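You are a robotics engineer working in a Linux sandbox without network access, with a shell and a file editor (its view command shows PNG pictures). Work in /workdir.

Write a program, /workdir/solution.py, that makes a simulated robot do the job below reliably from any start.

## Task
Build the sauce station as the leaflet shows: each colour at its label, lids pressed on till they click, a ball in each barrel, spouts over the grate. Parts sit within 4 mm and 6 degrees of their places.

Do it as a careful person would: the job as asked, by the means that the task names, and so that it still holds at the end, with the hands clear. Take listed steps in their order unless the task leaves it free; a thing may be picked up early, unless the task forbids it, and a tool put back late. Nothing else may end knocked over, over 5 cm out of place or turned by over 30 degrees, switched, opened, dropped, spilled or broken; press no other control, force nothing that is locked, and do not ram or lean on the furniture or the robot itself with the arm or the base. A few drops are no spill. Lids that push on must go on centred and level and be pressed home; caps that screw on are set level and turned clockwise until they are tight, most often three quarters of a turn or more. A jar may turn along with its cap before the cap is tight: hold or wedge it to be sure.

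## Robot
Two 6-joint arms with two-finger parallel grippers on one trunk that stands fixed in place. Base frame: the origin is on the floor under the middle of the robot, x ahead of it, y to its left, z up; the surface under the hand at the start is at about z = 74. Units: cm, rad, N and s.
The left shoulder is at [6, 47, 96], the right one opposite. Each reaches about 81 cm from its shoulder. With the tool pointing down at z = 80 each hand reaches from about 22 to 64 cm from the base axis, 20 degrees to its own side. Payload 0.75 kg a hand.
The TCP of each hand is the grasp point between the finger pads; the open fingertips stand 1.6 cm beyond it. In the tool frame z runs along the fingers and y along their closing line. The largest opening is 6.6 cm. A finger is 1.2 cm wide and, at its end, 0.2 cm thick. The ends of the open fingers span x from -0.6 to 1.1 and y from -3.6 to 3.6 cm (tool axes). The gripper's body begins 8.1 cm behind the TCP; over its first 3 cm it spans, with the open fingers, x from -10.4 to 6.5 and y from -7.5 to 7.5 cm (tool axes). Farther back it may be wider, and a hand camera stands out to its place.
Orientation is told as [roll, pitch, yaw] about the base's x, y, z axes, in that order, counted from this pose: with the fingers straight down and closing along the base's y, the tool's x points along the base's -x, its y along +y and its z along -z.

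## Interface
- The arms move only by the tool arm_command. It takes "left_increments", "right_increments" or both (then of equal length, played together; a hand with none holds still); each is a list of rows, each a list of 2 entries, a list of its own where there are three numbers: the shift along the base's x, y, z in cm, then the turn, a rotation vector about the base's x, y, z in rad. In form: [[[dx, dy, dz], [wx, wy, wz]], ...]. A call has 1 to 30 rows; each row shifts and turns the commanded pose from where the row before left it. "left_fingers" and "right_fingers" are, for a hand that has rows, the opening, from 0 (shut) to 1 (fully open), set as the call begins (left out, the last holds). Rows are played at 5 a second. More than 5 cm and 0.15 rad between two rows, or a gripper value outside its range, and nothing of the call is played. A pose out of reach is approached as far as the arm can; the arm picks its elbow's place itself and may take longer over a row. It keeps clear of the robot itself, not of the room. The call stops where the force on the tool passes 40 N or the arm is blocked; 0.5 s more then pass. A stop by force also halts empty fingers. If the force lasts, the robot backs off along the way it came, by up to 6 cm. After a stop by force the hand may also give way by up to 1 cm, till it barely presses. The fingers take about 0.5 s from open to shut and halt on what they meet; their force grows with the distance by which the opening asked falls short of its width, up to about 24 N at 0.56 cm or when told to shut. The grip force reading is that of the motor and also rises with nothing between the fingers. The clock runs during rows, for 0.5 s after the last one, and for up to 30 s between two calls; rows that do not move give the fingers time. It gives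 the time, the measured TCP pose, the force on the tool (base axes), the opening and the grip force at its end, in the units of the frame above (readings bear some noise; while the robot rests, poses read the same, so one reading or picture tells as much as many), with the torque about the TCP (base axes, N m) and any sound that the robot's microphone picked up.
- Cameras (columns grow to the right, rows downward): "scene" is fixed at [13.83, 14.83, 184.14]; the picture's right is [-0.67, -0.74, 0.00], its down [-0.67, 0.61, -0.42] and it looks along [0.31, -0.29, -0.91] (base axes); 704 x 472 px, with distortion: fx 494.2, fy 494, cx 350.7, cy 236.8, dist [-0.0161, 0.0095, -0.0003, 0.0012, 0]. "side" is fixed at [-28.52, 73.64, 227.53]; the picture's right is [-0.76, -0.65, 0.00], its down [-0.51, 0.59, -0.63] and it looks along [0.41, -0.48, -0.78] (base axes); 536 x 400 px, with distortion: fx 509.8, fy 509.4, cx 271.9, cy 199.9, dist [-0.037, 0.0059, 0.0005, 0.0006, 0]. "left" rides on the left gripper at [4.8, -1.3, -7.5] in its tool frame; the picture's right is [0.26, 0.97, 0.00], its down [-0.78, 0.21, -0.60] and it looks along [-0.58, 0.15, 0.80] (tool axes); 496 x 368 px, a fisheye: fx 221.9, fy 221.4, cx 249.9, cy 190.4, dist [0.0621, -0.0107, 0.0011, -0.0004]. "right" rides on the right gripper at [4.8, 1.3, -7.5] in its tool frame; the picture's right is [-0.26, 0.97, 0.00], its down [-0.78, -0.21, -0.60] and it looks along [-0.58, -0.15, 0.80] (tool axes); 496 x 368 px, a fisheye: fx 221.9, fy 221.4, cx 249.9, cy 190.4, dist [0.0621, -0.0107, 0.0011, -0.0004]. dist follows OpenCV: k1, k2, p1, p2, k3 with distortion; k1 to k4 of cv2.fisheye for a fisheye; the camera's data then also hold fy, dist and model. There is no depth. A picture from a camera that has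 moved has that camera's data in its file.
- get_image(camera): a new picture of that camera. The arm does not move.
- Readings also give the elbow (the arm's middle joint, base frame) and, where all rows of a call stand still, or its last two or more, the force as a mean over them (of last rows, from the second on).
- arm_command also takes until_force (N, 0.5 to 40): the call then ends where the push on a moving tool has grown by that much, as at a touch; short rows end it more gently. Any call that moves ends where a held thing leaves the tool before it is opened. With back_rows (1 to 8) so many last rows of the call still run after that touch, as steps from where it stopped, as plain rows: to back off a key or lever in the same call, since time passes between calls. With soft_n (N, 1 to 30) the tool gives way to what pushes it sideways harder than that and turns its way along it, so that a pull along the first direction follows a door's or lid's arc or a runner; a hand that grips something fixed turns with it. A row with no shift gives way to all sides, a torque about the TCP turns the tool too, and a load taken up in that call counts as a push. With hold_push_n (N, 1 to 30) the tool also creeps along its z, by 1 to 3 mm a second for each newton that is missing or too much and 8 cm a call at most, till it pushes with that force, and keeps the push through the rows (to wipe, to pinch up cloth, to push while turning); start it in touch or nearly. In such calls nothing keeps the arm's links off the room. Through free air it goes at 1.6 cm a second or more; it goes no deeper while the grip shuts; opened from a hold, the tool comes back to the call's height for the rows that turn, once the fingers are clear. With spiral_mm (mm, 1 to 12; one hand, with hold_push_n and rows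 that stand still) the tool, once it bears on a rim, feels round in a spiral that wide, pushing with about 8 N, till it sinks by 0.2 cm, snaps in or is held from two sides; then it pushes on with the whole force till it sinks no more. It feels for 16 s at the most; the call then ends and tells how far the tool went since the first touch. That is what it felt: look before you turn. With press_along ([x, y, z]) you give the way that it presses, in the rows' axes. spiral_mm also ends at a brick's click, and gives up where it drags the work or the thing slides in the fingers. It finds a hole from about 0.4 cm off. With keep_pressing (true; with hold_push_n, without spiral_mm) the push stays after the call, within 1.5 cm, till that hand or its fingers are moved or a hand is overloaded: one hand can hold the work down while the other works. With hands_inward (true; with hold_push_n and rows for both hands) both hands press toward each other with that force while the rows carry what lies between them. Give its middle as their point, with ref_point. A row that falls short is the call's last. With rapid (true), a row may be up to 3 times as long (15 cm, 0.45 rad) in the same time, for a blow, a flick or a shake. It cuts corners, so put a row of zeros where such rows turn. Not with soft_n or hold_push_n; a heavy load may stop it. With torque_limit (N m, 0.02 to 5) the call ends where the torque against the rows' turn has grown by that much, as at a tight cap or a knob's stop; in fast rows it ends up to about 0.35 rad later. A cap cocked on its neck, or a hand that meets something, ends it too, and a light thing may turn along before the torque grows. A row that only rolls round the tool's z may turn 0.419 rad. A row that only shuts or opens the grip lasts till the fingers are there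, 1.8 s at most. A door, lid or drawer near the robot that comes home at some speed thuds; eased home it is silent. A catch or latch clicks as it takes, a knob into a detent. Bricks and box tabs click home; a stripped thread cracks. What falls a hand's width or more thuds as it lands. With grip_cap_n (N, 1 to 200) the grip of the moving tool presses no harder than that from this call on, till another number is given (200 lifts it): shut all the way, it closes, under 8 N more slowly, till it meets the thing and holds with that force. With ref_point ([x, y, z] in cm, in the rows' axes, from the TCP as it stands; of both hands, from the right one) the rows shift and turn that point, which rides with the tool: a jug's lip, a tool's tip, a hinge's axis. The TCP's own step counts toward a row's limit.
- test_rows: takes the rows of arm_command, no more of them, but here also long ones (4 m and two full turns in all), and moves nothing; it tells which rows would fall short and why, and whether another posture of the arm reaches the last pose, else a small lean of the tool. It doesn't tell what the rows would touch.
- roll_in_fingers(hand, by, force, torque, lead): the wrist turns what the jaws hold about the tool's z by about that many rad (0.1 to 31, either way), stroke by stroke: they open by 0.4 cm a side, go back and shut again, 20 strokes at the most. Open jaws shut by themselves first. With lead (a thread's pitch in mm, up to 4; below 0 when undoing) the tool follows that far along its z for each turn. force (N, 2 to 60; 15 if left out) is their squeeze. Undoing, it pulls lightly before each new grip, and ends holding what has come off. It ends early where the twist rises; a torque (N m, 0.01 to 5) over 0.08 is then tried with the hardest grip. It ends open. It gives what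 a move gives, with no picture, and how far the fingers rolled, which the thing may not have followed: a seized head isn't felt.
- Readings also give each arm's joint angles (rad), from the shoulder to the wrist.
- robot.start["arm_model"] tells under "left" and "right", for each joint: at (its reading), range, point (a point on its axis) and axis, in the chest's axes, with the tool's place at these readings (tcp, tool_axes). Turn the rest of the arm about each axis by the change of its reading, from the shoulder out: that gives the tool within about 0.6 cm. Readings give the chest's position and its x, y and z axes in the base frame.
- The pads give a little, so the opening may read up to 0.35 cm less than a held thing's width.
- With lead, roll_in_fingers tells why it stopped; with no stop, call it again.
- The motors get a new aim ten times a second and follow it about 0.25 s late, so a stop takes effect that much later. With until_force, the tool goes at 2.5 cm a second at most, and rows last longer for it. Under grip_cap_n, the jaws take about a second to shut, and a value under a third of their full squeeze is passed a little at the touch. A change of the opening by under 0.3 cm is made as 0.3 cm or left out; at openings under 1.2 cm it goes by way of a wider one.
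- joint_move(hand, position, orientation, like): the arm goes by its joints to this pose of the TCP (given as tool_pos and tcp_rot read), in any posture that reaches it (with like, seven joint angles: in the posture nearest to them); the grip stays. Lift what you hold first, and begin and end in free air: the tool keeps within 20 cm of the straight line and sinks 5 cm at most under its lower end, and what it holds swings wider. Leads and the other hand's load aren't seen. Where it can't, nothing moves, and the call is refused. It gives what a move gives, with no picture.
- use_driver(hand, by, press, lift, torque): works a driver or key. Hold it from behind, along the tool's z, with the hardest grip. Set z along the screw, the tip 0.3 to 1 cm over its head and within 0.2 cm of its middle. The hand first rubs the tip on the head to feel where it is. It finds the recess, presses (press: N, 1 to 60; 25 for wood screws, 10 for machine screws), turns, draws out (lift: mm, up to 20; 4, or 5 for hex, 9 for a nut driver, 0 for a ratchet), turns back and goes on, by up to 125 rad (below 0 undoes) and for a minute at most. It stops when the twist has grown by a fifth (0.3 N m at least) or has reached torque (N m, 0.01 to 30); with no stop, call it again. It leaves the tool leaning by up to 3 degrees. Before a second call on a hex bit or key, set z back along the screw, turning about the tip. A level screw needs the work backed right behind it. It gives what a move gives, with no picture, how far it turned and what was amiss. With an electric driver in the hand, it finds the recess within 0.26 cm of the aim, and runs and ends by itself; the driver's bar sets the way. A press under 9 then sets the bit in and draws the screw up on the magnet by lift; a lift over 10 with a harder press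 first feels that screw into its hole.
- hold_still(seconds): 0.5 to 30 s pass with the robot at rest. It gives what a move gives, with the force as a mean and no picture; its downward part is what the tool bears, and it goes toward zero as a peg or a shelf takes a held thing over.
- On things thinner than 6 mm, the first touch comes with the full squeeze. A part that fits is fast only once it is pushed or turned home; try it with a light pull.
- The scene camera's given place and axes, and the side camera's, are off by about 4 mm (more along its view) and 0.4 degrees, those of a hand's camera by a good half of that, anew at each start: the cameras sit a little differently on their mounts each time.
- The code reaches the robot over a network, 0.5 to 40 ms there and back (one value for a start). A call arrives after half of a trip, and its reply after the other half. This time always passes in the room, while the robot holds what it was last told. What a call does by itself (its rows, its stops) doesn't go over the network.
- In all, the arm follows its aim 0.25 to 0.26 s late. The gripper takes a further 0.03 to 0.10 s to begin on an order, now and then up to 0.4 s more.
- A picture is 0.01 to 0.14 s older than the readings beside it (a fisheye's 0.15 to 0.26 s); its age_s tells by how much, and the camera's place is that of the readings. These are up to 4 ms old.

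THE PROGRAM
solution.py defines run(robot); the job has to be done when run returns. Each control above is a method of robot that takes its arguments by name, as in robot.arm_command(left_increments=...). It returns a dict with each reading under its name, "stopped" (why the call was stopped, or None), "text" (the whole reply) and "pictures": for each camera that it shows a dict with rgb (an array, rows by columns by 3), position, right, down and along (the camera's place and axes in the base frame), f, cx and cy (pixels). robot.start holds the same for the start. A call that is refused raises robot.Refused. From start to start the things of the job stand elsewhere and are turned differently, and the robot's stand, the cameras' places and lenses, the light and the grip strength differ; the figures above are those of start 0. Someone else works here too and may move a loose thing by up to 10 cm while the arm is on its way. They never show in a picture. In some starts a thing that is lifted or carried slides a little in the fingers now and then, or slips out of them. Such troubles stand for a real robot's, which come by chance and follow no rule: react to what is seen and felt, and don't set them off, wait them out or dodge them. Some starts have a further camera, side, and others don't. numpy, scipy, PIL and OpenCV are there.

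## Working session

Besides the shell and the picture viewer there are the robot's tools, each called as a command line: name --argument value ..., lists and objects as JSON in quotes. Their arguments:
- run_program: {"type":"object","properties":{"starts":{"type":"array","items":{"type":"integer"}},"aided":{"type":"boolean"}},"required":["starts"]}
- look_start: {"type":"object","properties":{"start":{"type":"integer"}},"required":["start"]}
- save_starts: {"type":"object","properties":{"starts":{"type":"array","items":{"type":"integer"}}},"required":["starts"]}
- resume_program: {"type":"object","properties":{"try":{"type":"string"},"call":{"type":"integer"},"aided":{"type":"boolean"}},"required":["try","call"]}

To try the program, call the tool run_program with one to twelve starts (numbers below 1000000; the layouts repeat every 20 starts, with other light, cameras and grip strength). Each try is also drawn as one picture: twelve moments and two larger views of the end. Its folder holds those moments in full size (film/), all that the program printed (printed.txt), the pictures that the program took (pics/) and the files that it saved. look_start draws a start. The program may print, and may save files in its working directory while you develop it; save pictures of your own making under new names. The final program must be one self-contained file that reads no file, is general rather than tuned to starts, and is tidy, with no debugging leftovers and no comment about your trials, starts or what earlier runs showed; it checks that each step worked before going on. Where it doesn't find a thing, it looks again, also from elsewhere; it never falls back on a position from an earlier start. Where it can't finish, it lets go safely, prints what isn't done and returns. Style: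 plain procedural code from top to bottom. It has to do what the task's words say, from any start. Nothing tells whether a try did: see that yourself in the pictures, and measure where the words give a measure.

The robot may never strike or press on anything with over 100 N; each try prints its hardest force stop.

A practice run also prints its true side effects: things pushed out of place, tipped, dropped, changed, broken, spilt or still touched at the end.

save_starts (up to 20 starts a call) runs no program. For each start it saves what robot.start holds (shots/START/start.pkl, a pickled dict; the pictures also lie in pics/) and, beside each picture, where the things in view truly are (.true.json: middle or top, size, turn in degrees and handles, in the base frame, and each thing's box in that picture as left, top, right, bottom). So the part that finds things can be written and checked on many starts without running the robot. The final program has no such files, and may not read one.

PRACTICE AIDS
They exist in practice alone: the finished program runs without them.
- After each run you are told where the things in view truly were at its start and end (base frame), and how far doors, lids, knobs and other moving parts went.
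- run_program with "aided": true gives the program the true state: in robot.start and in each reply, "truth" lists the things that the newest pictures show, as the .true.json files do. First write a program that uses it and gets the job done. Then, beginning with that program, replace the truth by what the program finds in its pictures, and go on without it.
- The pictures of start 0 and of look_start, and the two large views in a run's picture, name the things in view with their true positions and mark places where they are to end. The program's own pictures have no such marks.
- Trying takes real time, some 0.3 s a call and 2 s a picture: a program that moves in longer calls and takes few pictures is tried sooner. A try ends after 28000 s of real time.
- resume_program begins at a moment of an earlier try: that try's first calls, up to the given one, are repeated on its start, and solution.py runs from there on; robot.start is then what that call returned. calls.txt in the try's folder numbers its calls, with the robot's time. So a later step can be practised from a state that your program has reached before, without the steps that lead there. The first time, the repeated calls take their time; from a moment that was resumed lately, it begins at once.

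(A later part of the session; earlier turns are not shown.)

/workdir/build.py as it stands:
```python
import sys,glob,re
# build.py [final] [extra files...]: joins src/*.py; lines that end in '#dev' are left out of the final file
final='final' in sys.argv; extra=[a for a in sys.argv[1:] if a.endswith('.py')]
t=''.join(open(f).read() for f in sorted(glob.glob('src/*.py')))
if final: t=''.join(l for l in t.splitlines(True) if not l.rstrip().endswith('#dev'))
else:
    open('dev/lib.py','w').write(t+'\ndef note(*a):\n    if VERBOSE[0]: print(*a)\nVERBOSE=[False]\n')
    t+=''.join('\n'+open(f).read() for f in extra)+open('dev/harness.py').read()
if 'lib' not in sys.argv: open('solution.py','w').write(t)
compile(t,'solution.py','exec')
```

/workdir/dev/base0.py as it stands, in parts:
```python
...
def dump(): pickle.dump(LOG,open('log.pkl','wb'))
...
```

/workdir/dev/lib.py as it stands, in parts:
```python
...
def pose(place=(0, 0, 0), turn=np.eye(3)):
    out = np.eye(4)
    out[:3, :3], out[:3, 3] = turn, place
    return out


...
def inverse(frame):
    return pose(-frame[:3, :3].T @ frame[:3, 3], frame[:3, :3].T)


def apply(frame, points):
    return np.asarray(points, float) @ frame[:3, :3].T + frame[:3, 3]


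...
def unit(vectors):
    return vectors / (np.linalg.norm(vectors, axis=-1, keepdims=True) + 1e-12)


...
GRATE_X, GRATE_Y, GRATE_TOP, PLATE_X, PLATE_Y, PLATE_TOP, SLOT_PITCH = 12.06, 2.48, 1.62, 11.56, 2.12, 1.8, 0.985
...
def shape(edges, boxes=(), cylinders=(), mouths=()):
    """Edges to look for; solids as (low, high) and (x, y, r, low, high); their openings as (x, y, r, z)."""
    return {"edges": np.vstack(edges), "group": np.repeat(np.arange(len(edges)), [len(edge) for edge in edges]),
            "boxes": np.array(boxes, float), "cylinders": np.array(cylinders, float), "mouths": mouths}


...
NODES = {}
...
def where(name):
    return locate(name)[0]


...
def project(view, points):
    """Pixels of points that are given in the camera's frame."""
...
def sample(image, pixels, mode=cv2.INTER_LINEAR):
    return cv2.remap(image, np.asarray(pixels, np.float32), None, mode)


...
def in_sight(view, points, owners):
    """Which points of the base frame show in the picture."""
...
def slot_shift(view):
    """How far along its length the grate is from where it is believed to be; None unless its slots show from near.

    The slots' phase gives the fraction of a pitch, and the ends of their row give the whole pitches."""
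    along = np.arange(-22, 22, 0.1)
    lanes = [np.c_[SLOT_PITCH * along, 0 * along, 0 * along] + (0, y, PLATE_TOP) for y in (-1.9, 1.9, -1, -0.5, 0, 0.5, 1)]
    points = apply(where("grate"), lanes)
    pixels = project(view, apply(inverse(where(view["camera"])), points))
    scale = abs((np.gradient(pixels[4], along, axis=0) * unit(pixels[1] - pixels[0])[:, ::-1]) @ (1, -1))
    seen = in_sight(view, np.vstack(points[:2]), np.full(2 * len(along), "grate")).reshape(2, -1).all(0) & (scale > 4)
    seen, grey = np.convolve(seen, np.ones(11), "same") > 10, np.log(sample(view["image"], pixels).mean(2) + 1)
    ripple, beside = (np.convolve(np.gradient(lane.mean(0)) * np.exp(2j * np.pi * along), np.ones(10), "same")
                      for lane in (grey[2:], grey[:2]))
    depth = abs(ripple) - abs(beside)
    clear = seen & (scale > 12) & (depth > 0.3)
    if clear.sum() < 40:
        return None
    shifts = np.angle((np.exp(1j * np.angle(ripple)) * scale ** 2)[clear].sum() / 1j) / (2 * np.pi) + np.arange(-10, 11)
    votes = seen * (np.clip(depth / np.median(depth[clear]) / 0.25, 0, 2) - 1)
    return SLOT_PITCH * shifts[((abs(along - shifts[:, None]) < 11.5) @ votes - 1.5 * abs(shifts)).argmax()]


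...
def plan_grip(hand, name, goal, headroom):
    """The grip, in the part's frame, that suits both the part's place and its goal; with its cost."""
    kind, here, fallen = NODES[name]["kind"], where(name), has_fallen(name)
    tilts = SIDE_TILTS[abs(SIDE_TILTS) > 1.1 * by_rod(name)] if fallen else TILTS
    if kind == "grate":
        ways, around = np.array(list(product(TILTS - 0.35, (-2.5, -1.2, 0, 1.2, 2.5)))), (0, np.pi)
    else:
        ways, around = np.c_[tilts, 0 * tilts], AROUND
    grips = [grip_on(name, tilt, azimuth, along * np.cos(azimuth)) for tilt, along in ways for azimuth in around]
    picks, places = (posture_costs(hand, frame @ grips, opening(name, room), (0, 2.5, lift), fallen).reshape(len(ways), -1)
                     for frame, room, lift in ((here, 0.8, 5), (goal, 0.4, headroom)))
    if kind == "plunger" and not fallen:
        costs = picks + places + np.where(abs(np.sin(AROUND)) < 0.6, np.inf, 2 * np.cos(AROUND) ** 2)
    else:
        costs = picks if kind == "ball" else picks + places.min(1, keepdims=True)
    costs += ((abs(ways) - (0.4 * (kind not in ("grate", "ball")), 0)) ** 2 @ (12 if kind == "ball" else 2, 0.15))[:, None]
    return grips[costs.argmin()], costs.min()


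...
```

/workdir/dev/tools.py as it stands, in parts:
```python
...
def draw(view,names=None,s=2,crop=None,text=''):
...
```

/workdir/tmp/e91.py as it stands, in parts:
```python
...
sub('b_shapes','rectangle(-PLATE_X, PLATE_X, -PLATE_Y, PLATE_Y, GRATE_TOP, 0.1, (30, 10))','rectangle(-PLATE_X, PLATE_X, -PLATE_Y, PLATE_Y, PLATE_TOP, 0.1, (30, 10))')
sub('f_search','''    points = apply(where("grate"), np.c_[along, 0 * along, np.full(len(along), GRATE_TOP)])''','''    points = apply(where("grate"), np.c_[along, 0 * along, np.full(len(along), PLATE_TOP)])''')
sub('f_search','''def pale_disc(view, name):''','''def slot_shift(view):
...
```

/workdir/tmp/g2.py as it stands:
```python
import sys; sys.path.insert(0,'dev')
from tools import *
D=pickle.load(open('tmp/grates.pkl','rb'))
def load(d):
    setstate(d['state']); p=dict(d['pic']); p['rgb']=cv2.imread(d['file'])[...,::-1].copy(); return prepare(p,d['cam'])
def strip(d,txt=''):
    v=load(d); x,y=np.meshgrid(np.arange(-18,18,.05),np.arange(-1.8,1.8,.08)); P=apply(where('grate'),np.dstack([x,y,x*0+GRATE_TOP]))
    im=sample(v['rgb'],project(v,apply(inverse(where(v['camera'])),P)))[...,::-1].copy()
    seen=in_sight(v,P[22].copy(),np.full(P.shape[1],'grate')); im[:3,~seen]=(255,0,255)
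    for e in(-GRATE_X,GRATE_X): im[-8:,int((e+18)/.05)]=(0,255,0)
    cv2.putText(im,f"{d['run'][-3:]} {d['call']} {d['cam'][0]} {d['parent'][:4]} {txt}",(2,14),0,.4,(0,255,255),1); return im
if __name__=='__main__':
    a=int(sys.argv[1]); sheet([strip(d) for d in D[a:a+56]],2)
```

```bash
cd /workdir && python build.py lib && ./py tmp/g12.py && cat src/b_shapes.py
```

```text
absdiff
[[ 0.46  0.39  0.34  0.15 -0.18 -0.36 -0.16 -0.17]
 [ 0.49  0.45  0.4   0.28 -0.13 -0.1  -0.08 -0.13]
 [ 0.68  0.62  0.49  0.42 -0.07 -0.03 -0.05 -0.03]
 [ 0.86  0.77  0.65  0.6  -0.02 -0.   -0.   -0.  ]
 [ 1.13  1.07  0.9   0.91  0.01  0.05  0.02  0.02]
 [ 1.28  1.22  1.13  1.08  0.06  0.11  0.07  0.05]
 [ 1.44  1.31  1.19  1.16  0.22  0.25  0.12  0.08]]
linear
[[0.46 0.37 0.33 0.2  0.   0.   0.   0.  ]
 [0.48 0.42 0.36 0.31 0.01 0.   0.   0.  ]
 [0.64 0.59 0.46 0.43 0.02 0.01 0.01 0.  ]
 [0.8  0.73 0.61 0.6  0.04 0.02 0.02 0.01]
 [1.02 0.97 0.83 0.83 0.11 0.11 0.09 0.06]
 [1.16 1.14 1.04 1.03 0.23 0.21 0.21 0.14]
 [1.2  1.18 1.1  1.09 0.41 0.33 0.25 0.18]]
dip
[[ 0.49  0.39  0.26  0.15 -0.24 -0.39 -0.52 -0.31]
 [ 0.5   0.41  0.36  0.32 -0.15 -0.18 -0.18 -0.19]
 [ 0.66  0.58  0.49  0.44 -0.08 -0.09 -0.06 -0.08]
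 [ 0.89  0.79  0.64  0.61 -0.01 -0.01 -0.   -0.01]
 [ 1.25  1.25  0.9   0.91  0.04  0.02  0.02  0.01]
 [ 1.39  1.35  1.22  1.24  0.16  0.1   0.08  0.03]
 [ 1.66  1.52  1.34  1.42  0.31  0.13  0.26  0.13]]
[[ 8.03  7.25  6.56  5.96  5.43  4.96  4.55  4.18]
 [ 9.31  8.78  8.04  7.32  6.69  6.13  5.62  5.16]
 [10.23  9.33  8.52  7.75  7.09  6.45  5.9   5.39]
 [11.13 10.2   9.34  8.62  8.05  7.52  7.02  6.59]]


# ---------------------------------------------------------------- the kit's shapes

# Each part has its origin at its foot and z along its axis; the station's front is its -y.
BLOCK_X, BLOCK_FRONT, BLOCK_BACK, BLOCK_FOOT, BLOCK_TOP = 13.52, -1.1, 7.64, 0.23, 6.56
HOLE_PITCH, HOLE_Y, HOLE_R, HOLE_MOUTH, HOLE_FLOOR = 8.6, 3.13, 2.87, 2.92, 1.2
APRON_X, APRON_FRONT, APRON_TOP = 13.47, -7.6, 1.56
RECESS_X, RECESS_FRONT, RECESS_BACK, RECESS_FLOOR = 12.2, -7.19, -1.81, 1.2
LABEL_X, LABEL_LOW, LABEL_HIGH = 3.47, 3.51, 6.02
JAR_R, JAR_BORE, JAR_TOP = 2.75, 2.44, 9.9
LID_R, LID_HOLE, LID_PLUG, LID_RIM, LID_TOP = 2.86, 1.25, 2.35, 0.6, 1.56
TUBE_R, NECK_R, FLANGE_R, FLANGE_LOW, FLANGE_HIGH, BARREL_TOP = 1.19, 1.2, 1.8, 9.81, 10.19, 11.98
BORE_R, BORE_MOUTH, BORE_CHAMFER = 0.86, 0.94, 0.12
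BALL_R, BALL_SEAT, TUBE_TIP_R, ROD_TIP_R = 0.75, 2.0, 1.08, 0.68
COIL_R, WIRE_R, COIL_LOW, COIL_HIGH, SPRING_TOP = 1.53, 0.12, 0.26, 4.1, 4.42
ROD_R, HEAD_R, HEAD_LOW, HEAD_TOP, CROWN_R, CROWN_LOW = 0.77, 1.79, 7.6, 9.57, 1.51, 9.17
SPOUT_R, SPOUT_Z, SPOUT_BEND, BEND_Z, SPOUT_END, SPOUT_END_Z = 0.43, 8.56, 6.6, 8.2, 7.63, 6.75
GRATE_X, GRATE_Y, GRATE_TOP, PLATE_X, PLATE_Y, PLATE_TOP, SLOT_PITCH = 12.06, 2.48, 1.62, 11.56, 2.12, 1.8, 0.985
TRAY_FLOOR, RIM_TOP, TRAY_TOP = 0.4, 0.95, 1.09
JAR_TRAY_X, JAR_TRAY_NEAR, JAR_TRAY_FAR, SEAT_PITCH = 13.32, -4.89, 24.04, 7.0
PUMP_TRAY_LEFT, PUMP_TRAY_RIGHT, PUMP_TRAY_NEAR, PUMP_TRAY_FAR = -9.38, 17.25, -11.88, 17.88
SOCKET_PITCH, SOCKET_TOP, BARREL_SOCKET_R, ROD_SOCKET_R, ROD_SOCKET_Y = 6.6, 3.85, 1.67, 1.26, 13.82
TIP_BACK, TIP_FRONT, TIP_THICK, PAD_BACK, PAD_GAP, EDGE_FRONT, EDGE_THICK = -0.13, 0.83, 0.23, -1.26, 0.32, 1.46, 1.57


def curve(points, radius=0.0):
    """One edge; with a radius, the two outlines of a tube round it."""
    points = np.asarray(points, float)
    rows = np.c_[(points[1:] + points[:-1]) / 2, np.diff(points, axis=0), np.full(len(points) - 1, radius)]
    return np.r_[rows, rows * [1, 1, 1, -1, -1, -1, 1]] if radius else rows


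def line(start, end, count, radius=0.0):
    return curve(np.linspace(start, end, count + 1), radius)


def ring(r, z, count, x=0.0, y=0.0, radius=0.0):
    angles, r = np.linspace(0, 2 * np.pi, count + 1), r / np.cos(np.pi / count)
    return curve(np.c_[x + r * np.cos(angles), y + r * np.sin(angles), np.full(count + 1, z)], radius)


def wall(r, low, high, count, x=0.0, y=0.0):
    return line((x, y, low), (x, y, high), count, r)


def rectangle(left, right, near, far, z, corner, counts):
    return ([line((left + corner, y, z), (right - corner, y, z), counts[0]) for y in (near, far)]
            + [line((x, near + corner, z), (x, far - corner, z), counts[1]) for x in (left, right)])


def shape(edges, boxes=(), cylinders=(), mouths=()):
    """Edges to look for; solids as (low, high) and (x, y, r, low, high); their openings as (x, y, r, z)."""
    return {"edges": np.vstack(edges), "group": np.repeat(np.arange(len(edges)), [len(edge) for edge in edges]),
            "boxes": np.array(boxes, float), "cylinders": np.array(cylinders, float), "mouths": mouths}


def station_shape():
    holes = (-HOLE_PITCH, 0, HOLE_PITCH)
    edges = rectangle(-BLOCK_X, BLOCK_X, BLOCK_FRONT, BLOCK_BACK, BLOCK_TOP, 0.5, (36, 14))
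    edges += [ring(r, z, 44, x, HOLE_Y) for x in holes for r, z in ((HOLE_MOUTH, BLOCK_TOP), (HOLE_R, HOLE_FLOOR))]
    edges += rectangle(-RECESS_X, RECESS_X, RECESS_FRONT, RECESS_BACK, APRON_TOP, 0.2, (24, 8))
    edges += [line((-APRON_X, APRON_FRONT, z), (APRON_X, APRON_FRONT, z), 24) for z in (BLOCK_FOOT, APRON_TOP)]
    edges += [line((-BLOCK_X, BLOCK_BACK, BLOCK_FOOT), (BLOCK_X, BLOCK_BACK, BLOCK_FOOT), 24)]
    for side in (-1, 1):
        edges += [line((side * APRON_X, APRON_FRONT, APRON_TOP), (side * APRON_X, BLOCK_FRONT, APRON_TOP), 10),
                  line((side * BLOCK_X, APRON_FRONT, BLOCK_FOOT), (side * BLOCK_X, BLOCK_BACK, BLOCK_FOOT), 16)]
    for x in holes:
        edges += [line((x - LABEL_X, BLOCK_FRONT, z), (x + LABEL_X, BLOCK_FRONT, z), 8) for z in (LABEL_LOW, LABEL_HIGH)]
        edges += [line((end, BLOCK_FRONT, LABEL_LOW), (end, BLOCK_FRONT, LABEL_HIGH), 4) for end in (x - LABEL_X, x + LABEL_X)]
    return shape(edges, [((-BLOCK_X, BLOCK_FRONT, 0), (BLOCK_X, BLOCK_BACK, BLOCK_TOP)),
                         ((-APRON_X, APRON_FRONT, 0), (APRON_X, BLOCK_FRONT, APRON_TOP))],
                 mouths=[(x, HOLE_Y, HOLE_MOUTH, BLOCK_TOP) for x in holes])


def jar_tray_shape():
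    rims = [((x - 0.2, JAR_TRAY_NEAR, 0), (x + 0.2, JAR_TRAY_FAR, RIM_TOP)) for x in (0.3 - JAR_TRAY_X, JAR_TRAY_X - 0.3)]
    rims += [((-JAR_TRAY_X, y - 0.2, 0), (JAR_TRAY_X, y + 0.2, RIM_TOP)) for y in (JAR_TRAY_NEAR + 0.3, JAR_TRAY_FAR - 0.3)]
    return shape(rectangle(-JAR_TRAY_X, JAR_TRAY_X, JAR_TRAY_NEAR, JAR_TRAY_FAR, TRAY_TOP, 1.2, (30, 30)), rims)


def pump_tray_shape():
    sockets = [(x, y, r, 0, SOCKET_TOP) for x in (-SOCKET_PITCH, 0, SOCKET_PITCH)
               for y, r in ((0, BARREL_SOCKET_R), (ROD_SOCKET_Y, ROD_SOCKET_R))]
    edges = rectangle(PUMP_TRAY_LEFT, PUMP_TRAY_RIGHT, PUMP_TRAY_NEAR, PUMP_TRAY_FAR, TRAY_TOP, 1.2, (30, 30))
    for x, y, r, _, top in sockets:
        edges += [ring(r, top, 18, x, y), ring(r, TRAY_FLOOR, 18, x, y), wall(r, TRAY_FLOOR + 0.2, top - 0.2, 5, x, y)]
    return shape(edges, cylinders=sockets)


def spring_shape():
    turns = np.linspace(0, 7, 155)
    heights = np.interp(turns, (0, 1, 6, 7), (WIRE_R, COIL_LOW, COIL_HIGH, SPRING_TOP - WIRE_R))
    wire = np.c_[COIL_R * np.cos(2 * np.pi * turns), COIL_R * np.sin(2 * np.pi * turns), heights]
    return shape([curve(wire[first:first + 23], WIRE_R) for first in range(0, 154, 22)],
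                 cylinders=[(0, 0, COIL_R + WIRE_R, 0, SPRING_TOP)], mouths=[(0, 0, COIL_R - WIRE_R, SPRING_TOP)])


def fingers_shape():
    """The outline of the fully open fingers as their own camera sees it."""
    edges = []
    for side in (-1, 1):
        back, front, pad, edge = ((x, side * (FULL_WIDTH / 2 + y), z) for x, y, z in (
            (TIP_BACK, 0, FINGERTIP), (TIP_FRONT, 0, FINGERTIP), (PAD_BACK, PAD_GAP, -1.5), (EDGE_FRONT, EDGE_THICK, -1.5)))
        edges += [line(back, front, 6), line(back, pad, 14), line(np.add(front, (0, side * TIP_THICK, 0)), edge, 14)]
    return shape(edges)


def make_shapes():
    return {
        "station": station_shape(),
        "jar tray": jar_tray_shape(),
        "pump tray": pump_tray_shape(),
        "fingers": fingers_shape(),
        "grate": shape(rectangle(-GRATE_X, GRATE_X, -GRATE_Y, GRATE_Y, GRATE_TOP, 0.3, (30, 10))
                       + rectangle(-GRATE_X, GRATE_X, -GRATE_Y, GRATE_Y, 0, 0.3, (30, 10))
                       + rectangle(-PLATE_X, PLATE_X, -PLATE_Y, PLATE_Y, PLATE_TOP, 0.1, (30, 10)),
                       [((-GRATE_X, -GRATE_Y, 0), (GRATE_X, GRATE_Y, GRATE_TOP))]),
        "jar": shape([ring(JAR_R, JAR_TOP, 40), ring(JAR_BORE, JAR_TOP, 30), ring(JAR_R, 0, 40),
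                      wall(JAR_R, 0.2, JAR_TOP - 0.2, 22)],
                     cylinders=[(0, 0, JAR_R, 0, JAR_TOP)]),
        "lid": shape([ring(LID_R, LID_TOP, 44), ring(LID_HOLE, LID_TOP, 26), ring(LID_R, LID_RIM, 44), ring(LID_PLUG, 0, 30)],
                     cylinders=[(0, 0, LID_R, LID_RIM, LID_TOP), (0, 0, LID_PLUG, 0, LID_RIM)],
                     mouths=[(0, 0, LID_HOLE, LID_TOP)]),
        "barrel": shape([ring(NECK_R, BARREL_TOP, 22), ring(BORE_MOUTH, BARREL_TOP, 20),
                         ring(BORE_R, BARREL_TOP - BORE_CHAMFER, 20), ring(FLANGE_R, FLANGE_HIGH, 28),
                         ring(FLANGE_R, FLANGE_LOW, 28), ring(TUBE_TIP_R, 0, 20), wall(TUBE_R, 0.4, FLANGE_LOW, 24),
                         wall(NECK_R, FLANGE_HIGH + 0.1, BARREL_TOP - 0.1, 5)],
                        cylinders=[(0, 0, TUBE_TIP_R, 0, 0.3), (0, 0, TUBE_R, 0.3, FLANGE_LOW),
                                   (0, 0, FLANGE_R, FLANGE_LOW, FLANGE_HIGH), (0, 0, NECK_R, FLANGE_HIGH, BARREL_TOP)],
                        mouths=[(0, 0, BORE_MOUTH, BARREL_TOP)]),
        "ball": shape([ring(BALL_R, 0, 20) + [0, 0, BALL_R, 0, 0, 0, 0]],
                      cylinders=[(0, 0, 0.8 * BALL_R, 0.2 * BALL_R, 1.8 * BALL_R)]),
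        "spring": spring_shape(),
        "plunger": shape([ring(CROWN_R, HEAD_TOP, 28), ring(HEAD_R, CROWN_LOW, 28), ring(HEAD_R, HEAD_LOW, 28),
                          ring(ROD_TIP_R, 0, 16), wall(HEAD_R, HEAD_LOW + 0.1, CROWN_LOW - 0.1, 4),
                          wall(ROD_R, 0.5, HEAD_LOW, 20),
                          line((0, -HEAD_R - 0.1, SPOUT_Z), (0, -SPOUT_BEND, BEND_Z), 14, SPOUT_R),
                          line((0, -SPOUT_BEND, BEND_Z), (0, -SPOUT_END, SPOUT_END_Z), 5, SPOUT_R)],
                         [((-0.3, -SPOUT_BEND, SPOUT_Z - 0.3), (0.3, 0, BEND_Z + 0.3)),
                          ((-0.2, -SPOUT_END, SPOUT_END_Z), (0.2, 0.3 - SPOUT_END, SPOUT_END_Z + 0.4))],
                         [(0, 0, ROD_TIP_R, 0, 0.4), (0, 0, ROD_R, 0.4, HEAD_LOW), (0, 0, HEAD_R, HEAD_LOW, CROWN_LOW),
                          (0, 0, CROWN_R, CROWN_LOW, HEAD_TOP)]),
    }


SHAPES = make_shapes()
```

```bash
cd /workdir && cat > tmp/g13.py <<'EOF'
import sys; sys.path.insert(0,'dev'); sys.path.insert(0,'tmp')
from g2 import *
D2=pickle.load(open('tmp/grates2.pkl','rb'))
along = np.arange(-22, 22, 0.1)
def feats(view):
    lanes = [np.c_[SLOT_PITCH * along, 0 * along, 0 * along] + (0, y, PLATE_TOP) for y in (-1.9, 1.9, -1, -0.5, 0, 0.5, 1)]
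    points = apply(where("grate"), lanes)
    pixels = project(view, apply(inverse(where(view["camera"])), points))
    scale = abs((np.gradient(pixels[4], along, axis=0) * unit(pixels[1] - pixels[0])[:, ::-1]) @ (1, -1))
    seen = in_sight(view, np.vstack(points[:2]), np.full(2 * len(along), "grate")).reshape(2, -1).all(0) & (scale > 4)
    seen, grey = np.convolve(seen, np.ones(11), "same") > 10, np.log(sample(view["image"], pixels).mean(2) + 1)
    ripple, beside = (np.convolve(np.gradient(lane.mean(0)) * np.exp(2j * np.pi * along), np.ones(10), "same")
                      for lane in (grey[2:], grey[:2]))
    return seen,scale,ripple,beside
F=[]; rng=np.random.default_rng(0)
for d in D2:
    v=load(d); p0=NODES['grate']['pose'].copy()
    for s in (0,0,0.4,-0.4,0.8,-0.8,1.5,-1.5,3,-3,5,-5):
        NODES['grate']['pose']=p0@pose((-s,rng.normal()*.05,rng.normal()*.05)); F.append((d['run'][-3:],d['call'],d['cam'],d['parent'],s,feats(v)))
pickle.dump(F,open('tmp/feats.pkl','wb'))
EOF
./py tmp/g13.py; cat > tmp/g14.py <<'EOF'
import pickle,numpy as np,collections
F=pickle.load(open('tmp/feats.pkl','rb')); along = np.arange(-22, 22, 0.1)
def dec(f,mode,thr,toll):
    seen,scale,ripple,beside=f
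    depth = abs(ripple) - abs(beside)
    clear = seen & (scale > 12) & (depth > 0.3)
    if clear.sum() < 40: return None
    shifts = np.angle((np.exp(1j * np.angle(ripple)) * scale ** 2)[clear].sum() / 1j) / (2 * np.pi) + np.arange(-10, 11)
    votes = seen * (np.clip(depth / np.median(depth[clear]) / thr, 0, 2) - 1)
    if mode==0: sc=(abs(along - shifts[:, None]) < 11.5) @ votes/10
    else: sc=np.interp(shifts[:,None]+np.arange(-11,12),along,votes).sum(1)
    return .985*shifts[(sc-toll*abs(shifts)).argmax()]
for mode,thr,toll in [(0,.25,.15)]+[(1,t,k) for t in(.15,.2,.25) for k in (.05,.15,.3,.5)]:
    bad=collections.Counter(); non=0; L=[]
    for run,call,cam,par,s,f in F:
        r=dec(f,mode,thr,toll)
        if r is None: non+=1
        elif abs(r-s)>.4: bad[s]+=1; L.append((run,call,cam[0],par[:3],s,round(r,2)))
    print(mode,thr,toll,non,len(F),sum(bad.values()),dict(bad), L[:12] if (mode,thr,toll)==(1,.2,.15) else '')
EOF
./py tmp/g14.py
```

```text
0 0.25 0.15 0 1668 34 {1.5: 6, 3: 5, 0.8: 4, 5: 4, 0.4: 2, -0.8: 3, -3: 3, -1.5: 2, -5: 2, 0: 2, -0.4: 1} 
1 0.15 0.05 0 1668 19 {0: 3, 0.4: 1, -0.4: 2, 0.8: 2, -0.8: 1, 1.5: 2, -1.5: 2, 3: 2, -3: 1, 5: 1, -5: 2} 
1 0.15 0.15 0 1668 17 {0: 3, 0.4: 1, -0.4: 1, 0.8: 2, -0.8: 1, 1.5: 2, -1.5: 1, 3: 2, -3: 1, 5: 2, -5: 1} 
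1 0.15 0.3 0 1668 21 {-1.5: 2, -3: 3, -5: 3, 0: 2, 0.4: 1, -0.4: 1, 0.8: 2, -0.8: 1, 1.5: 2, 3: 2, 5: 2} 
1 0.15 0.5 0 1668 26 {-3: 5, -1.5: 4, -5: 5, 0: 1, 0.4: 1, -0.4: 1, 0.8: 2, -0.8: 1, 1.5: 2, 3: 2, 5: 2} 
1 0.2 0.05 0 1668 23 {0: 3, 0.4: 2, -0.4: 2, 0.8: 2, -0.8: 2, 1.5: 2, -1.5: 2, 3: 2, -3: 2, 5: 2, -5: 2} 
1 0.2 0.15 0 1668 23 {0: 3, 0.4: 2, -0.4: 2, 0.8: 2, -0.8: 2, 1.5: 2, -1.5: 2, 3: 2, -3: 2, 5: 2, -5: 2} [('210', 68, 'r', 'sta', 0, np.float64(0.99)), ('210', 68, 'r', 'sta', 0.4, np.float64(1.39)), ('210', 68, 'r', 'sta', -0.4, np.float64(0.59)), ('210', 68, 'r', 'sta', 0.8, np.float64(1.79)), ('210', 68, 'r', 'sta', -0.8, np.float64(0.19)), ('210', 68, 'r', 'sta', 1.5, np.float64(2.49)), ('210', 68, 'r', 'sta', -1.5, np.float64(-0.52)), ('210', 68, 'r', 'sta', 3, np.float64(3.99)), ('210', 68, 'r', 'sta', -3, np.float64(-2.01)), ('210', 68, 'r', 'sta', 5, np.float64(5.99)), ('210', 68, 'r', 'sta', -5, np.float64(-4.01)), ('216', 138, 'r', 'sta', 0, np.float64(-1.0))]
1 0.2 0.3 0 1668 17 {3: 3, 0.4: 2, -0.4: 2, -0.8: 1, -1.5: 2, -3: 1, -5: 2, 0: 1, 0.8: 1, 1.5: 1, 5: 1} 
1 0.2 0.5 0 1668 24 {1.5: 4, 3: 4, 5: 4, 0.8: 2, -3: 3, -5: 3, -0.4: 1, -0.8: 1, -1.5: 1, 0.4: 1} 
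1 0.25 0.05 0 1668 18 {0.8: 2, 3: 3, -0.8: 2, -3: 2, -5: 2, 0: 2, 0.4: 1, -0.4: 1, 1.5: 1, -1.5: 1, 5: 1} 
1 0.25 0.15 0 1668 21 {1.5: 3, 3: 3, 0.8: 2, 5: 2, -0.8: 2, -3: 2, -5: 2, 0: 2, 0.4: 1, -0.4: 1, -1.5: 1} 
1 0.25 0.3 0 1668 32 {1.5: 6, 3: 6, 0.8: 3, 5: 5, -0.8: 2, -1.5: 2, -3: 2, -5: 2, 0: 2, 0.4: 1, -0.4: 1} 
1 0.25 0.5 0 1668 34 {1.5: 7, 3: 7, 5: 9, 0.8: 5, -0.8: 1, -1.5: 1, -3: 1, -5: 1, 0: 1, 0.4: 1} 
```

```bash
cd /workdir && cat > tmp/g15.py <<'EOF'
import sys; sys.path.insert(0,'dev'); sys.path.insert(0,'tmp')
from g2 import *
D2=pickle.load(open('tmp/grates2.pkl','rb'))
ims=[];im2=[]
for d in D2:
    if (d['run'][-3:],d['call']) in (('210',68),('216',138)) or d['run'][-3:]=='214' and d['parent']=='station' and d['cam']=='right':
        ims.append(cv2.resize(strip(d),None,fx=2,fy=2)); v=load(d); im2.append(draw(v,['grate'],s=1.45)); print(d['run'],d['call'],NODES['grate']['pose'][:3,3])
a=np.vstack(ims); b=np.hstack(im2[:2]); b=cv2.resize(b,(a.shape[1],b.shape[0]))
cv2.imwrite('tmp/a.png',np.vstack([a,b]))
EOF
./py tmp/g15.py
```

```text
023_start210 68 [-0.51 -4.57  1.27]
023_start214 87 [-0.15 -4.71  1.22]
023_start216 138 [-0.05 -4.65  1.19]
```

View /workdir/tmp/a.png

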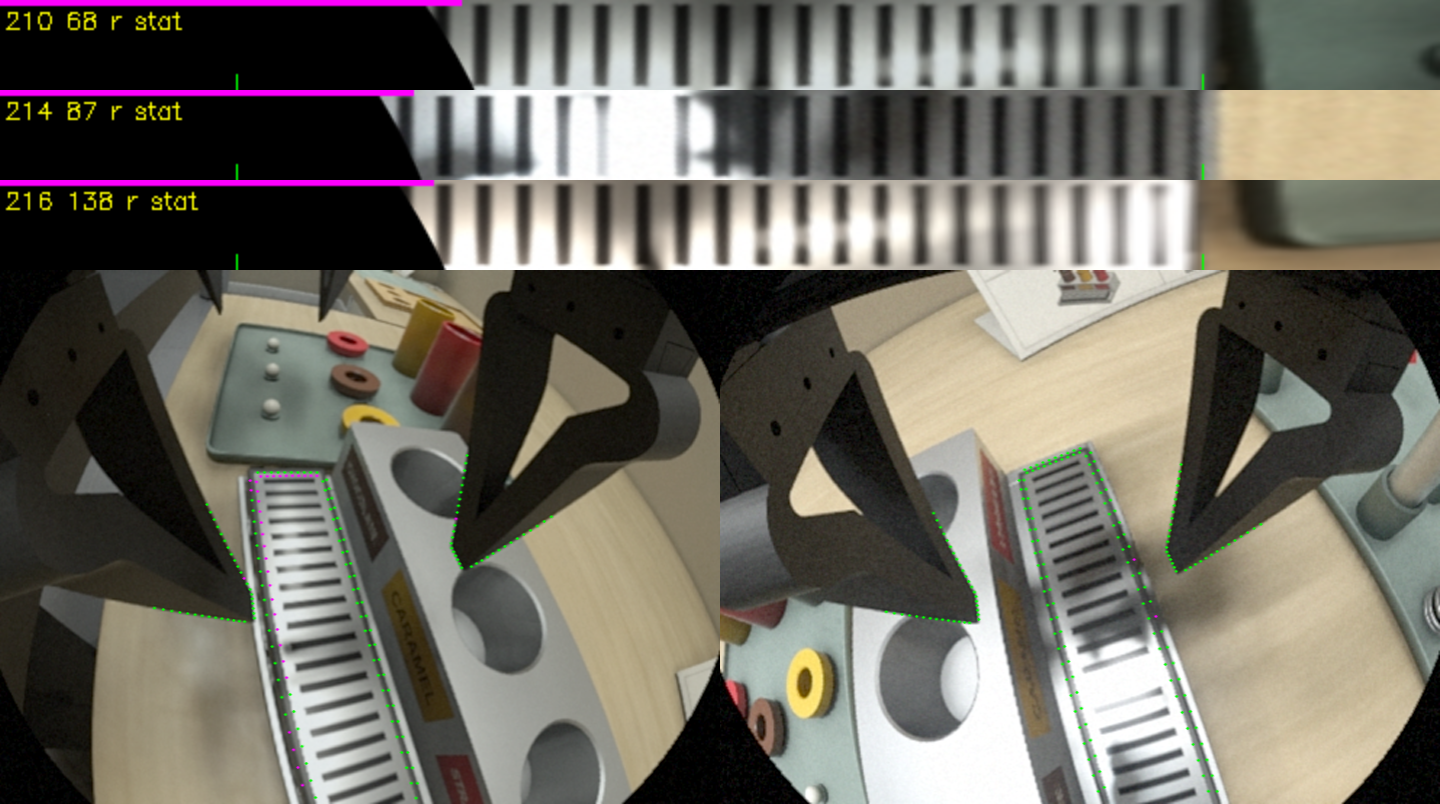

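```bash
cd /workdir && cat >> tmp/g14.py <<'EOF'
print()
def dec2(f,thr,toll,sat):
    seen,scale,ripple,beside=f
    depth = abs(ripple) - abs(beside)
    clear = seen & (scale > 12) & (depth > 0.3)
    shifts = np.angle((np.exp(1j * np.angle(ripple)) * scale ** 2)[clear].sum() / 1j) / (2 * np.pi) + np.arange(-10, 11)
    votes = seen * (np.clip(depth / np.median(depth[clear]) / thr, 0, 2) - 1)
    sc=np.interp(shifts[:,None]+np.arange(-11,12),along,votes).sum(1)
    return .985*shifts[(sc-toll*np.minimum(abs(shifts),sat)-.01*abs(shifts)).argmax()]
for thr in(.17,.2,.23):
  for toll,sat in((.4,1),(.5,1),(.6,1),(.7,1),(.8,1),(.5,2),(.5,99)):
    bad=collections.Counter(); pics=collections.Counter()
    for run,call,cam,par,s,f in F:
        r=dec2(f,thr,toll,sat)
        if abs(r-s)>.4: bad[par[:3],abs(s)]+=1; pics[run,call]+=1
    print(thr,toll,sat,sum(bad.values()),dict(sorted(bad.items())),len(pics))
print(collections.Counter((f[2],f[3]) for f in F[::12]))
EOF
./py tmp/g14.py | tail -24
```

```text
1 0.25 0.5 0 1668 34 {1.5: 7, 3: 7, 5: 9, 0.8: 5, -0.8: 1, -1.5: 1, -3: 1, -5: 1, 0: 1, 0.4: 1} 

0.17 0.4 1 19 {('sta', 0): 1, ('sta', 0.4): 2, ('sta', 0.8): 4, ('sta', 1.5): 4, ('sta', 3): 4, ('sta', 5): 4} 2
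0.17 0.5 1 18 {('sta', 0.4): 2, ('sta', 0.8): 4, ('sta', 1.5): 4, ('sta', 3): 4, ('sta', 5): 4} 2
0.17 0.6 1 17 {('sta', 0.4): 2, ('sta', 0.8): 3, ('sta', 1.5): 4, ('sta', 3): 4, ('sta', 5): 4} 2
0.17 0.7 1 18 {('rig', 0.8): 1, ('sta', 0.4): 2, ('sta', 0.8): 3, ('sta', 1.5): 4, ('sta', 3): 4, ('sta', 5): 4} 3
0.17 0.8 1 19 {('rig', 0.8): 2, ('sta', 0.4): 2, ('sta', 0.8): 3, ('sta', 1.5): 4, ('sta', 3): 4, ('sta', 5): 4} 4
0.17 0.5 2 16 {('rig', 1.5): 1, ('sta', 0.4): 2, ('sta', 0.8): 2, ('sta', 1.5): 3, ('sta', 3): 4, ('sta', 5): 4} 3
0.17 0.5 99 19 {('rig', 1.5): 1, ('rig', 3): 4, ('rig', 5): 2, ('sta', 0.4): 2, ('sta', 0.8): 2, ('sta', 1.5): 2, ('sta', 3): 4, ('sta', 5): 2} 7
0.2 0.4 1 22 {('rig', 0.8): 1, ('sta', 0): 1, ('sta', 0.4): 4, ('sta', 0.8): 4, ('sta', 1.5): 4, ('sta', 3): 4, ('sta', 5): 4} 3
0.2 0.5 1 21 {('rig', 0.8): 1, ('sta', 0.4): 4, ('sta', 0.8): 4, ('sta', 1.5): 4, ('sta', 3): 4, ('sta', 5): 4} 3
0.2 0.6 1 19 {('rig', 0.8): 1, ('sta', 0.4): 2, ('sta', 0.8): 4, ('sta', 1.5): 4, ('sta', 3): 4, ('sta', 5): 4} 3
0.2 0.7 1 20 {('rig', 0.8): 2, ('sta', 0.4): 2, ('sta', 0.8): 4, ('sta', 1.5): 4, ('sta', 3): 4, ('sta', 5): 4} 4
0.2 0.8 1 23 {('rig', 0.8): 4, ('rig', 1.5): 1, ('sta', 0.4): 1, ('sta', 0.8): 4, ('sta', 1.5): 4, ('sta', 3): 4, ('sta', 5): 4, ('tab', 1.5): 1} 7
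0.2 0.5 2 22 {('rig', 0.8): 1, ('rig', 1.5): 4, ('sta', 0.4): 2, ('sta', 0.8): 2, ('sta', 1.5): 4, ('sta', 3): 4, ('sta', 5): 4, ('tab', 1.5): 1} 7
0.2 0.5 99 26 {('rig', 0.8): 1, ('rig', 1.5): 4, ('rig', 3): 5, ('rig', 5): 5, ('sta', 0.4): 2, ('sta', 0.8): 2, ('sta', 1.5): 2, ('sta', 3): 2, ('sta', 5): 2, ('tab', 1.5): 1} 9
0.23 0.4 1 22 {('rig', 0.8): 2, ('rig', 1.5): 1, ('sta', 0): 1, ('sta', 0.4): 2, ('sta', 0.8): 3, ('sta', 1.5): 4, ('sta', 3): 4, ('sta', 5): 4, ('tab', 1.5): 1} 5
0.23 0.5 1 23 {('rig', 0.8): 3, ('rig', 1.5): 1, ('sta', 0): 1, ('sta', 0.4): 2, ('sta', 0.8): 3, ('sta', 1.5): 4, ('sta', 3): 4, ('sta', 5): 4, ('tab', 1.5): 1} 6
0.23 0.6 1 24 {('rig', 0.8): 4, ('rig', 1.5): 2, ('sta', 0.4): 2, ('sta', 0.8): 3, ('sta', 1.5): 4, ('sta', 3): 4, ('sta', 5): 4, ('tab', 1.5): 1} 7
0.23 0.7 1 25 {('rig', 0.8): 4, ('rig', 1.5): 4, ('sta', 0.4): 1, ('sta', 0.8): 3, ('sta', 1.5): 4, ('sta', 3): 4, ('sta', 5): 4, ('tab', 1.5): 1} 7
0.23 0.8 1 25 {('rig', 0.8): 4, ('rig', 1.5): 4, ('sta', 0.4): 1, ('sta', 0.8): 3, ('sta', 1.5): 4, ('sta', 3): 4, ('sta', 5): 4, ('tab', 1.5): 1} 7
0.23 0.5 2 23 {('rig', 0.8): 3, ('rig', 1.5): 4, ('sta', 0): 1, ('sta', 0.4): 1, ('sta', 0.8): 2, ('sta', 1.5): 3, ('sta', 3): 4, ('sta', 5): 4, ('tab', 1.5): 1} 7
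0.23 0.5 99 32 {('rig', 0.8): 3, ('rig', 1.5): 4, ('rig', 3): 6, ('rig', 5): 5, ('sta', 0): 1, ('sta', 0.4): 1, ('sta', 0.8): 2, ('sta', 1.5): 2, ('sta', 3): 2, ('sta', 5): 2, ('tab', 1.5): 1, ('tab', 3): 1, ('tab', 5): 2} 10
Counter({('right', 'right'): 74, ('right', 'table'): 23, ('right', 'pump tray'): 21, ('right', 'station'): 21})
```

```bash
cd /workdir && cat > tmp/e1.py <<'EOF'
import sys; sys.path.insert(0,'dev'); from ed import *
sub('f_search','''    votes = seen * (np.clip(depth / np.median(depth[clear]) / 0.25, 0, 2) - 1)
    return SLOT_PITCH * shifts[((abs(along - shifts[:, None]) < 11.5) @ votes - 1.5 * abs(shifts)).argmax()]
''','''    votes = seen * (np.clip(6 * depth / np.median(depth[clear]), 0, 2) - 1)
    scores = np.interp(shifts[:, None] + np.arange(-11, 12), along, votes).sum(1)
    return SLOT_PITCH * shifts[(scores - np.interp(abs(shifts), (0, 1, 10), (0, 0.55, 0.8))).argmax()]
''')
sub('g_plan','(-2.5, -1.2, 0, 1.2, 2.5)','np.linspace(-6, 6, 11)')
EOF
python tmp/e1.py && python build.py lib && ./py tmp/g10.py; cat dev/mock.py 2>/dev/null | head -60 || cat tmp/mock.py
```

```text
161 l [ 0.04 -4.62  1.26] 0.2 m0.68 s0 | r [-1.76 -4.65  1.34] 0.9 m0.72 s1 [-0.75 -4.67  2.4 ]
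163 l [-0.07 -4.63  1.22] 0.5 m0.89 s0 | r [-0.11 -4.67  1.18] 0.5 m0.88 s1 
166 l [-0.04 -4.69  1.25] 0.2 m0.82 s0 | r [ 0.04 -4.72  1.27] 0.3 m0.84 s1 
171 l [ 0.09 -4.68  1.31] 0.9 m0.78 s0 | r [-0.04 -4.67  1.32] 0.8 m0.80 s1 
160 l [-0.02 -4.67  1.27] 0.2 m0.81 s0 | r [ 0.02 -4.72  1.28] 0.1 m0.77 s1 [-0.08 -4.6   2.1 ]
162 l [-0.06 -4.5   1.07] 0.7 m0.70 s0 | r [-5.76 -4.64  1.13] 1.3 m0.65 s1 
164 l [-0.04 -4.67  1.24] 0.5 m0.88 s0 | r [-0.14 -4.67  1.27] 0.7 m0.88 s1 
167 l [-0.05 -4.59  1.31] 0.7 m0.84 s0 | r [-0.02 -4.67  1.18] 0.5 m0.83 s1 [-0.03 -4.64  2.1 ]
168 l [ 0.02 -4.51  1.41] 0.6 m0.84 s0 | r [ 0.12 -4.48  1.47] 0.8 m0.71 s1 
169 l [-0.01 -4.59  1.31] 0.2 m0.88 s0 | r [-0.05 -4.65  1.24] 0.2 m0.79 s1 
173 l [-0.01 -4.71  1.25] 0.8 m0.86 s0 | r [-0.08 -4.69  1.31] 0.8 m0.82 s1 [-0.01 -4.73  2.1 ]
175 l [-0.09 -4.73  1.25] 0.1 m0.87 s0 | r [-0.08 -4.72  1.22] 0.2 m0.78 s1 [-0.08 -4.62  2.1 ]
200 l [-0.01 -4.69  1.21] 0.3 m0.87 s0 | r [ 0.02 -4.7   1.15] 0.2 m0.84 s1 
201 l [-0.03 -4.71  1.31] 0.1 m0.75 s0 | r [ 0.14 -4.69  1.3 ] 0.3 m0.84 s1 
203 l [-0.07 -4.66  1.21] 0.2 m0.83 s0 | r [-0.12 -4.68  1.2 ] 0.2 m0.89 s1 
205 l [ 0.05 -4.74  1.3 ] 0.3 m0.89 s0 | r [ 0.06 -4.74  1.28] 0.4 m0.86 s1 
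206 l [-0.04 -4.66  1.25] 0.2 m0.82 s0 | r [ 0.01 -4.7   1.24] 0.3 m0.83 s1 
210 l [ 0.02 -4.64  1.42] 0.1 m0.76 s0 | r [-0.5  -4.6   1.36] 0.4 m0.72 s1 
211 l [ 0.06 -4.68  1.23] 0.4 m0.77 s0 | r [-0.08 -4.67  1.23] 0.3 m0.77 s1 
212 l [-0.05 -4.75  1.31] 0.3 m0.87 s0 | r [ 0.06 -4.74  1.32] 0.2 m0.80 s1 
214 l [-0.08 -4.75  1.24] 0.5 m0.89 s0 | r [-0.16 -4.71  1.3 ] 0.8 m0.85 s1 
216 l [ 0.03 -4.7   1.36] 0.8 m0.86 s0 | r [-0.   -4.69  1.31] 0.7 m0.75 s1 
217 l [-0.07 -4.53  1.29] 0.8 m0.78 s0 | r [-0.08 -4.61  1.17] 0.8 m0.77 s1 
219 l [-0.04 -4.7   1.21] 0.3 m0.87 s0 | r [-0.14 -4.71  1.21] 0.6 m0.78 s1 
223 l [-0.09 -4.61  1.28] 0.4 m0.88 s0 | r [-0.14 -4.68  1.2 ] 0.4 m0.82 s1 
225 l [-0.05 -4.69  1.16] 0.4 m0.82 s0 | r [-0.04 -4.72  1.22] 0.3 m0.80 s1 
from tools import *
from scipy.spatial.transform import Rotation as Rot
# kinematic dry run: no pictures, exact motion; records the least clearance of each move
class Mock: Refused=KeyboardInterrupt
STAT={}
def follow_(robot,hand,path,width=None,free=True):
    if width is not None: ARMS[hand]['width']=width
    ARMS[hand]['joints']=path[-1]; ARMS[hand]['aim']=path[-1]; STAT['rows']=STAT.get('rows',0)+len(path); return True
def play_(robot,hand,aims,width=None,rest=2,**o):
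    if width is not None: ARMS[hand]['width']=width
    if width==0:
        n=min((n for n in things() if is_loose(n)),key=lambda n:np.linalg.norm(apply(where(n),(0,0,GRIPS[NODES[n]['kind']][0]))-where(hand)[:3,3])); ARMS[hand]["width"]=GRIPS[NODES[n]["kind"]][2]-.12
    HEARD.extend(["snap","thud"])
def grip_(robot,hand,kind): ARMS[hand]['width']=GRIPS[kind][2]; return True
def look_(robot,camera,names=None):
    STAT['pics']=STAT.get('pics',0)+1
    for n in things(): NODES[n]['sure']=True
    return {'report':{}}
def install():
    lib.follow=follow_; lib.play=play_; lib.ball_inside=lambda r,n,h:(overhead("left",apply(where(BUILT["barrel",h]),(0,0,12))) is not None or print("NO OVERHEAD") or 1) and NODES[n].update(lost=True) is None; lib.genuine=lambda v,n:True; lib.sync=lambda r,h:None; lib.turn_to_fit=lambda v,n:False; lib.search=lambda *a:False; lib._Proxy=type('P',(),{'calls':0}); lib.look=look_; lib.match=lambda v,n:0.9; lib.review=lambda v:[]; lib.photograph=lambda r,c:{'image':0}
def layout(s,station=None):
    st=pickle.load(open(f'/workdir/shots/{s}/start.pkl','rb')); begin(st); BUILT.clear(); STAT.clear()
    T=sum((json.load(open(f))['things'] for f in sorted(glob.glob(f'/workdir/shots/{s}/pics/000_*.true.json'))),[])
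    T=list({(t['name'],tuple(t['centre'])):t for t in T}.values())
    g=lambda n:np.array(sorted([t['centre'] for t in T if n in t['name']],key=lambda c:-c[1]))
    t=[t for t in T if 'station' in t['name']][0]
    put('station','table',flat_pose(*(station[:2] if station else t['centre'][:2]),0,np.radians(station[2] if station else t['yaw'])),spread(.1,0,0,.3),'station')
    b=g('ball'); v=b[-1]-b[0]; put('jar tray','table',flat_pose(*b.mean(0)[:2],0,np.arctan2(v[1],v[0])),spread(.1,0,0,.3),'jar tray')
    b=g('barrel'); v=b[1]-b[0]; put('pump tray','table',flat_pose(*b[1][:2],0,np.arctan2(v[1],v[0])),spread(.1,0,0,.3),'pump tray')
    lay_out_kit()
    for h in HANDS: ARMS[h]['joints']=home(h); ARMS[h]['aim']=home(h); ARMS[h]['width']=6.6
    for k in('jar','lid','plunger','label'):
        for i,c in enumerate(dict(jar='yrb',lid='rby',plunger='yrb',label='byr')[k]): HUES[f'{k} {i}']=[np.array({n[0]:v for n,v in COLOURS.items()}[c])]
```

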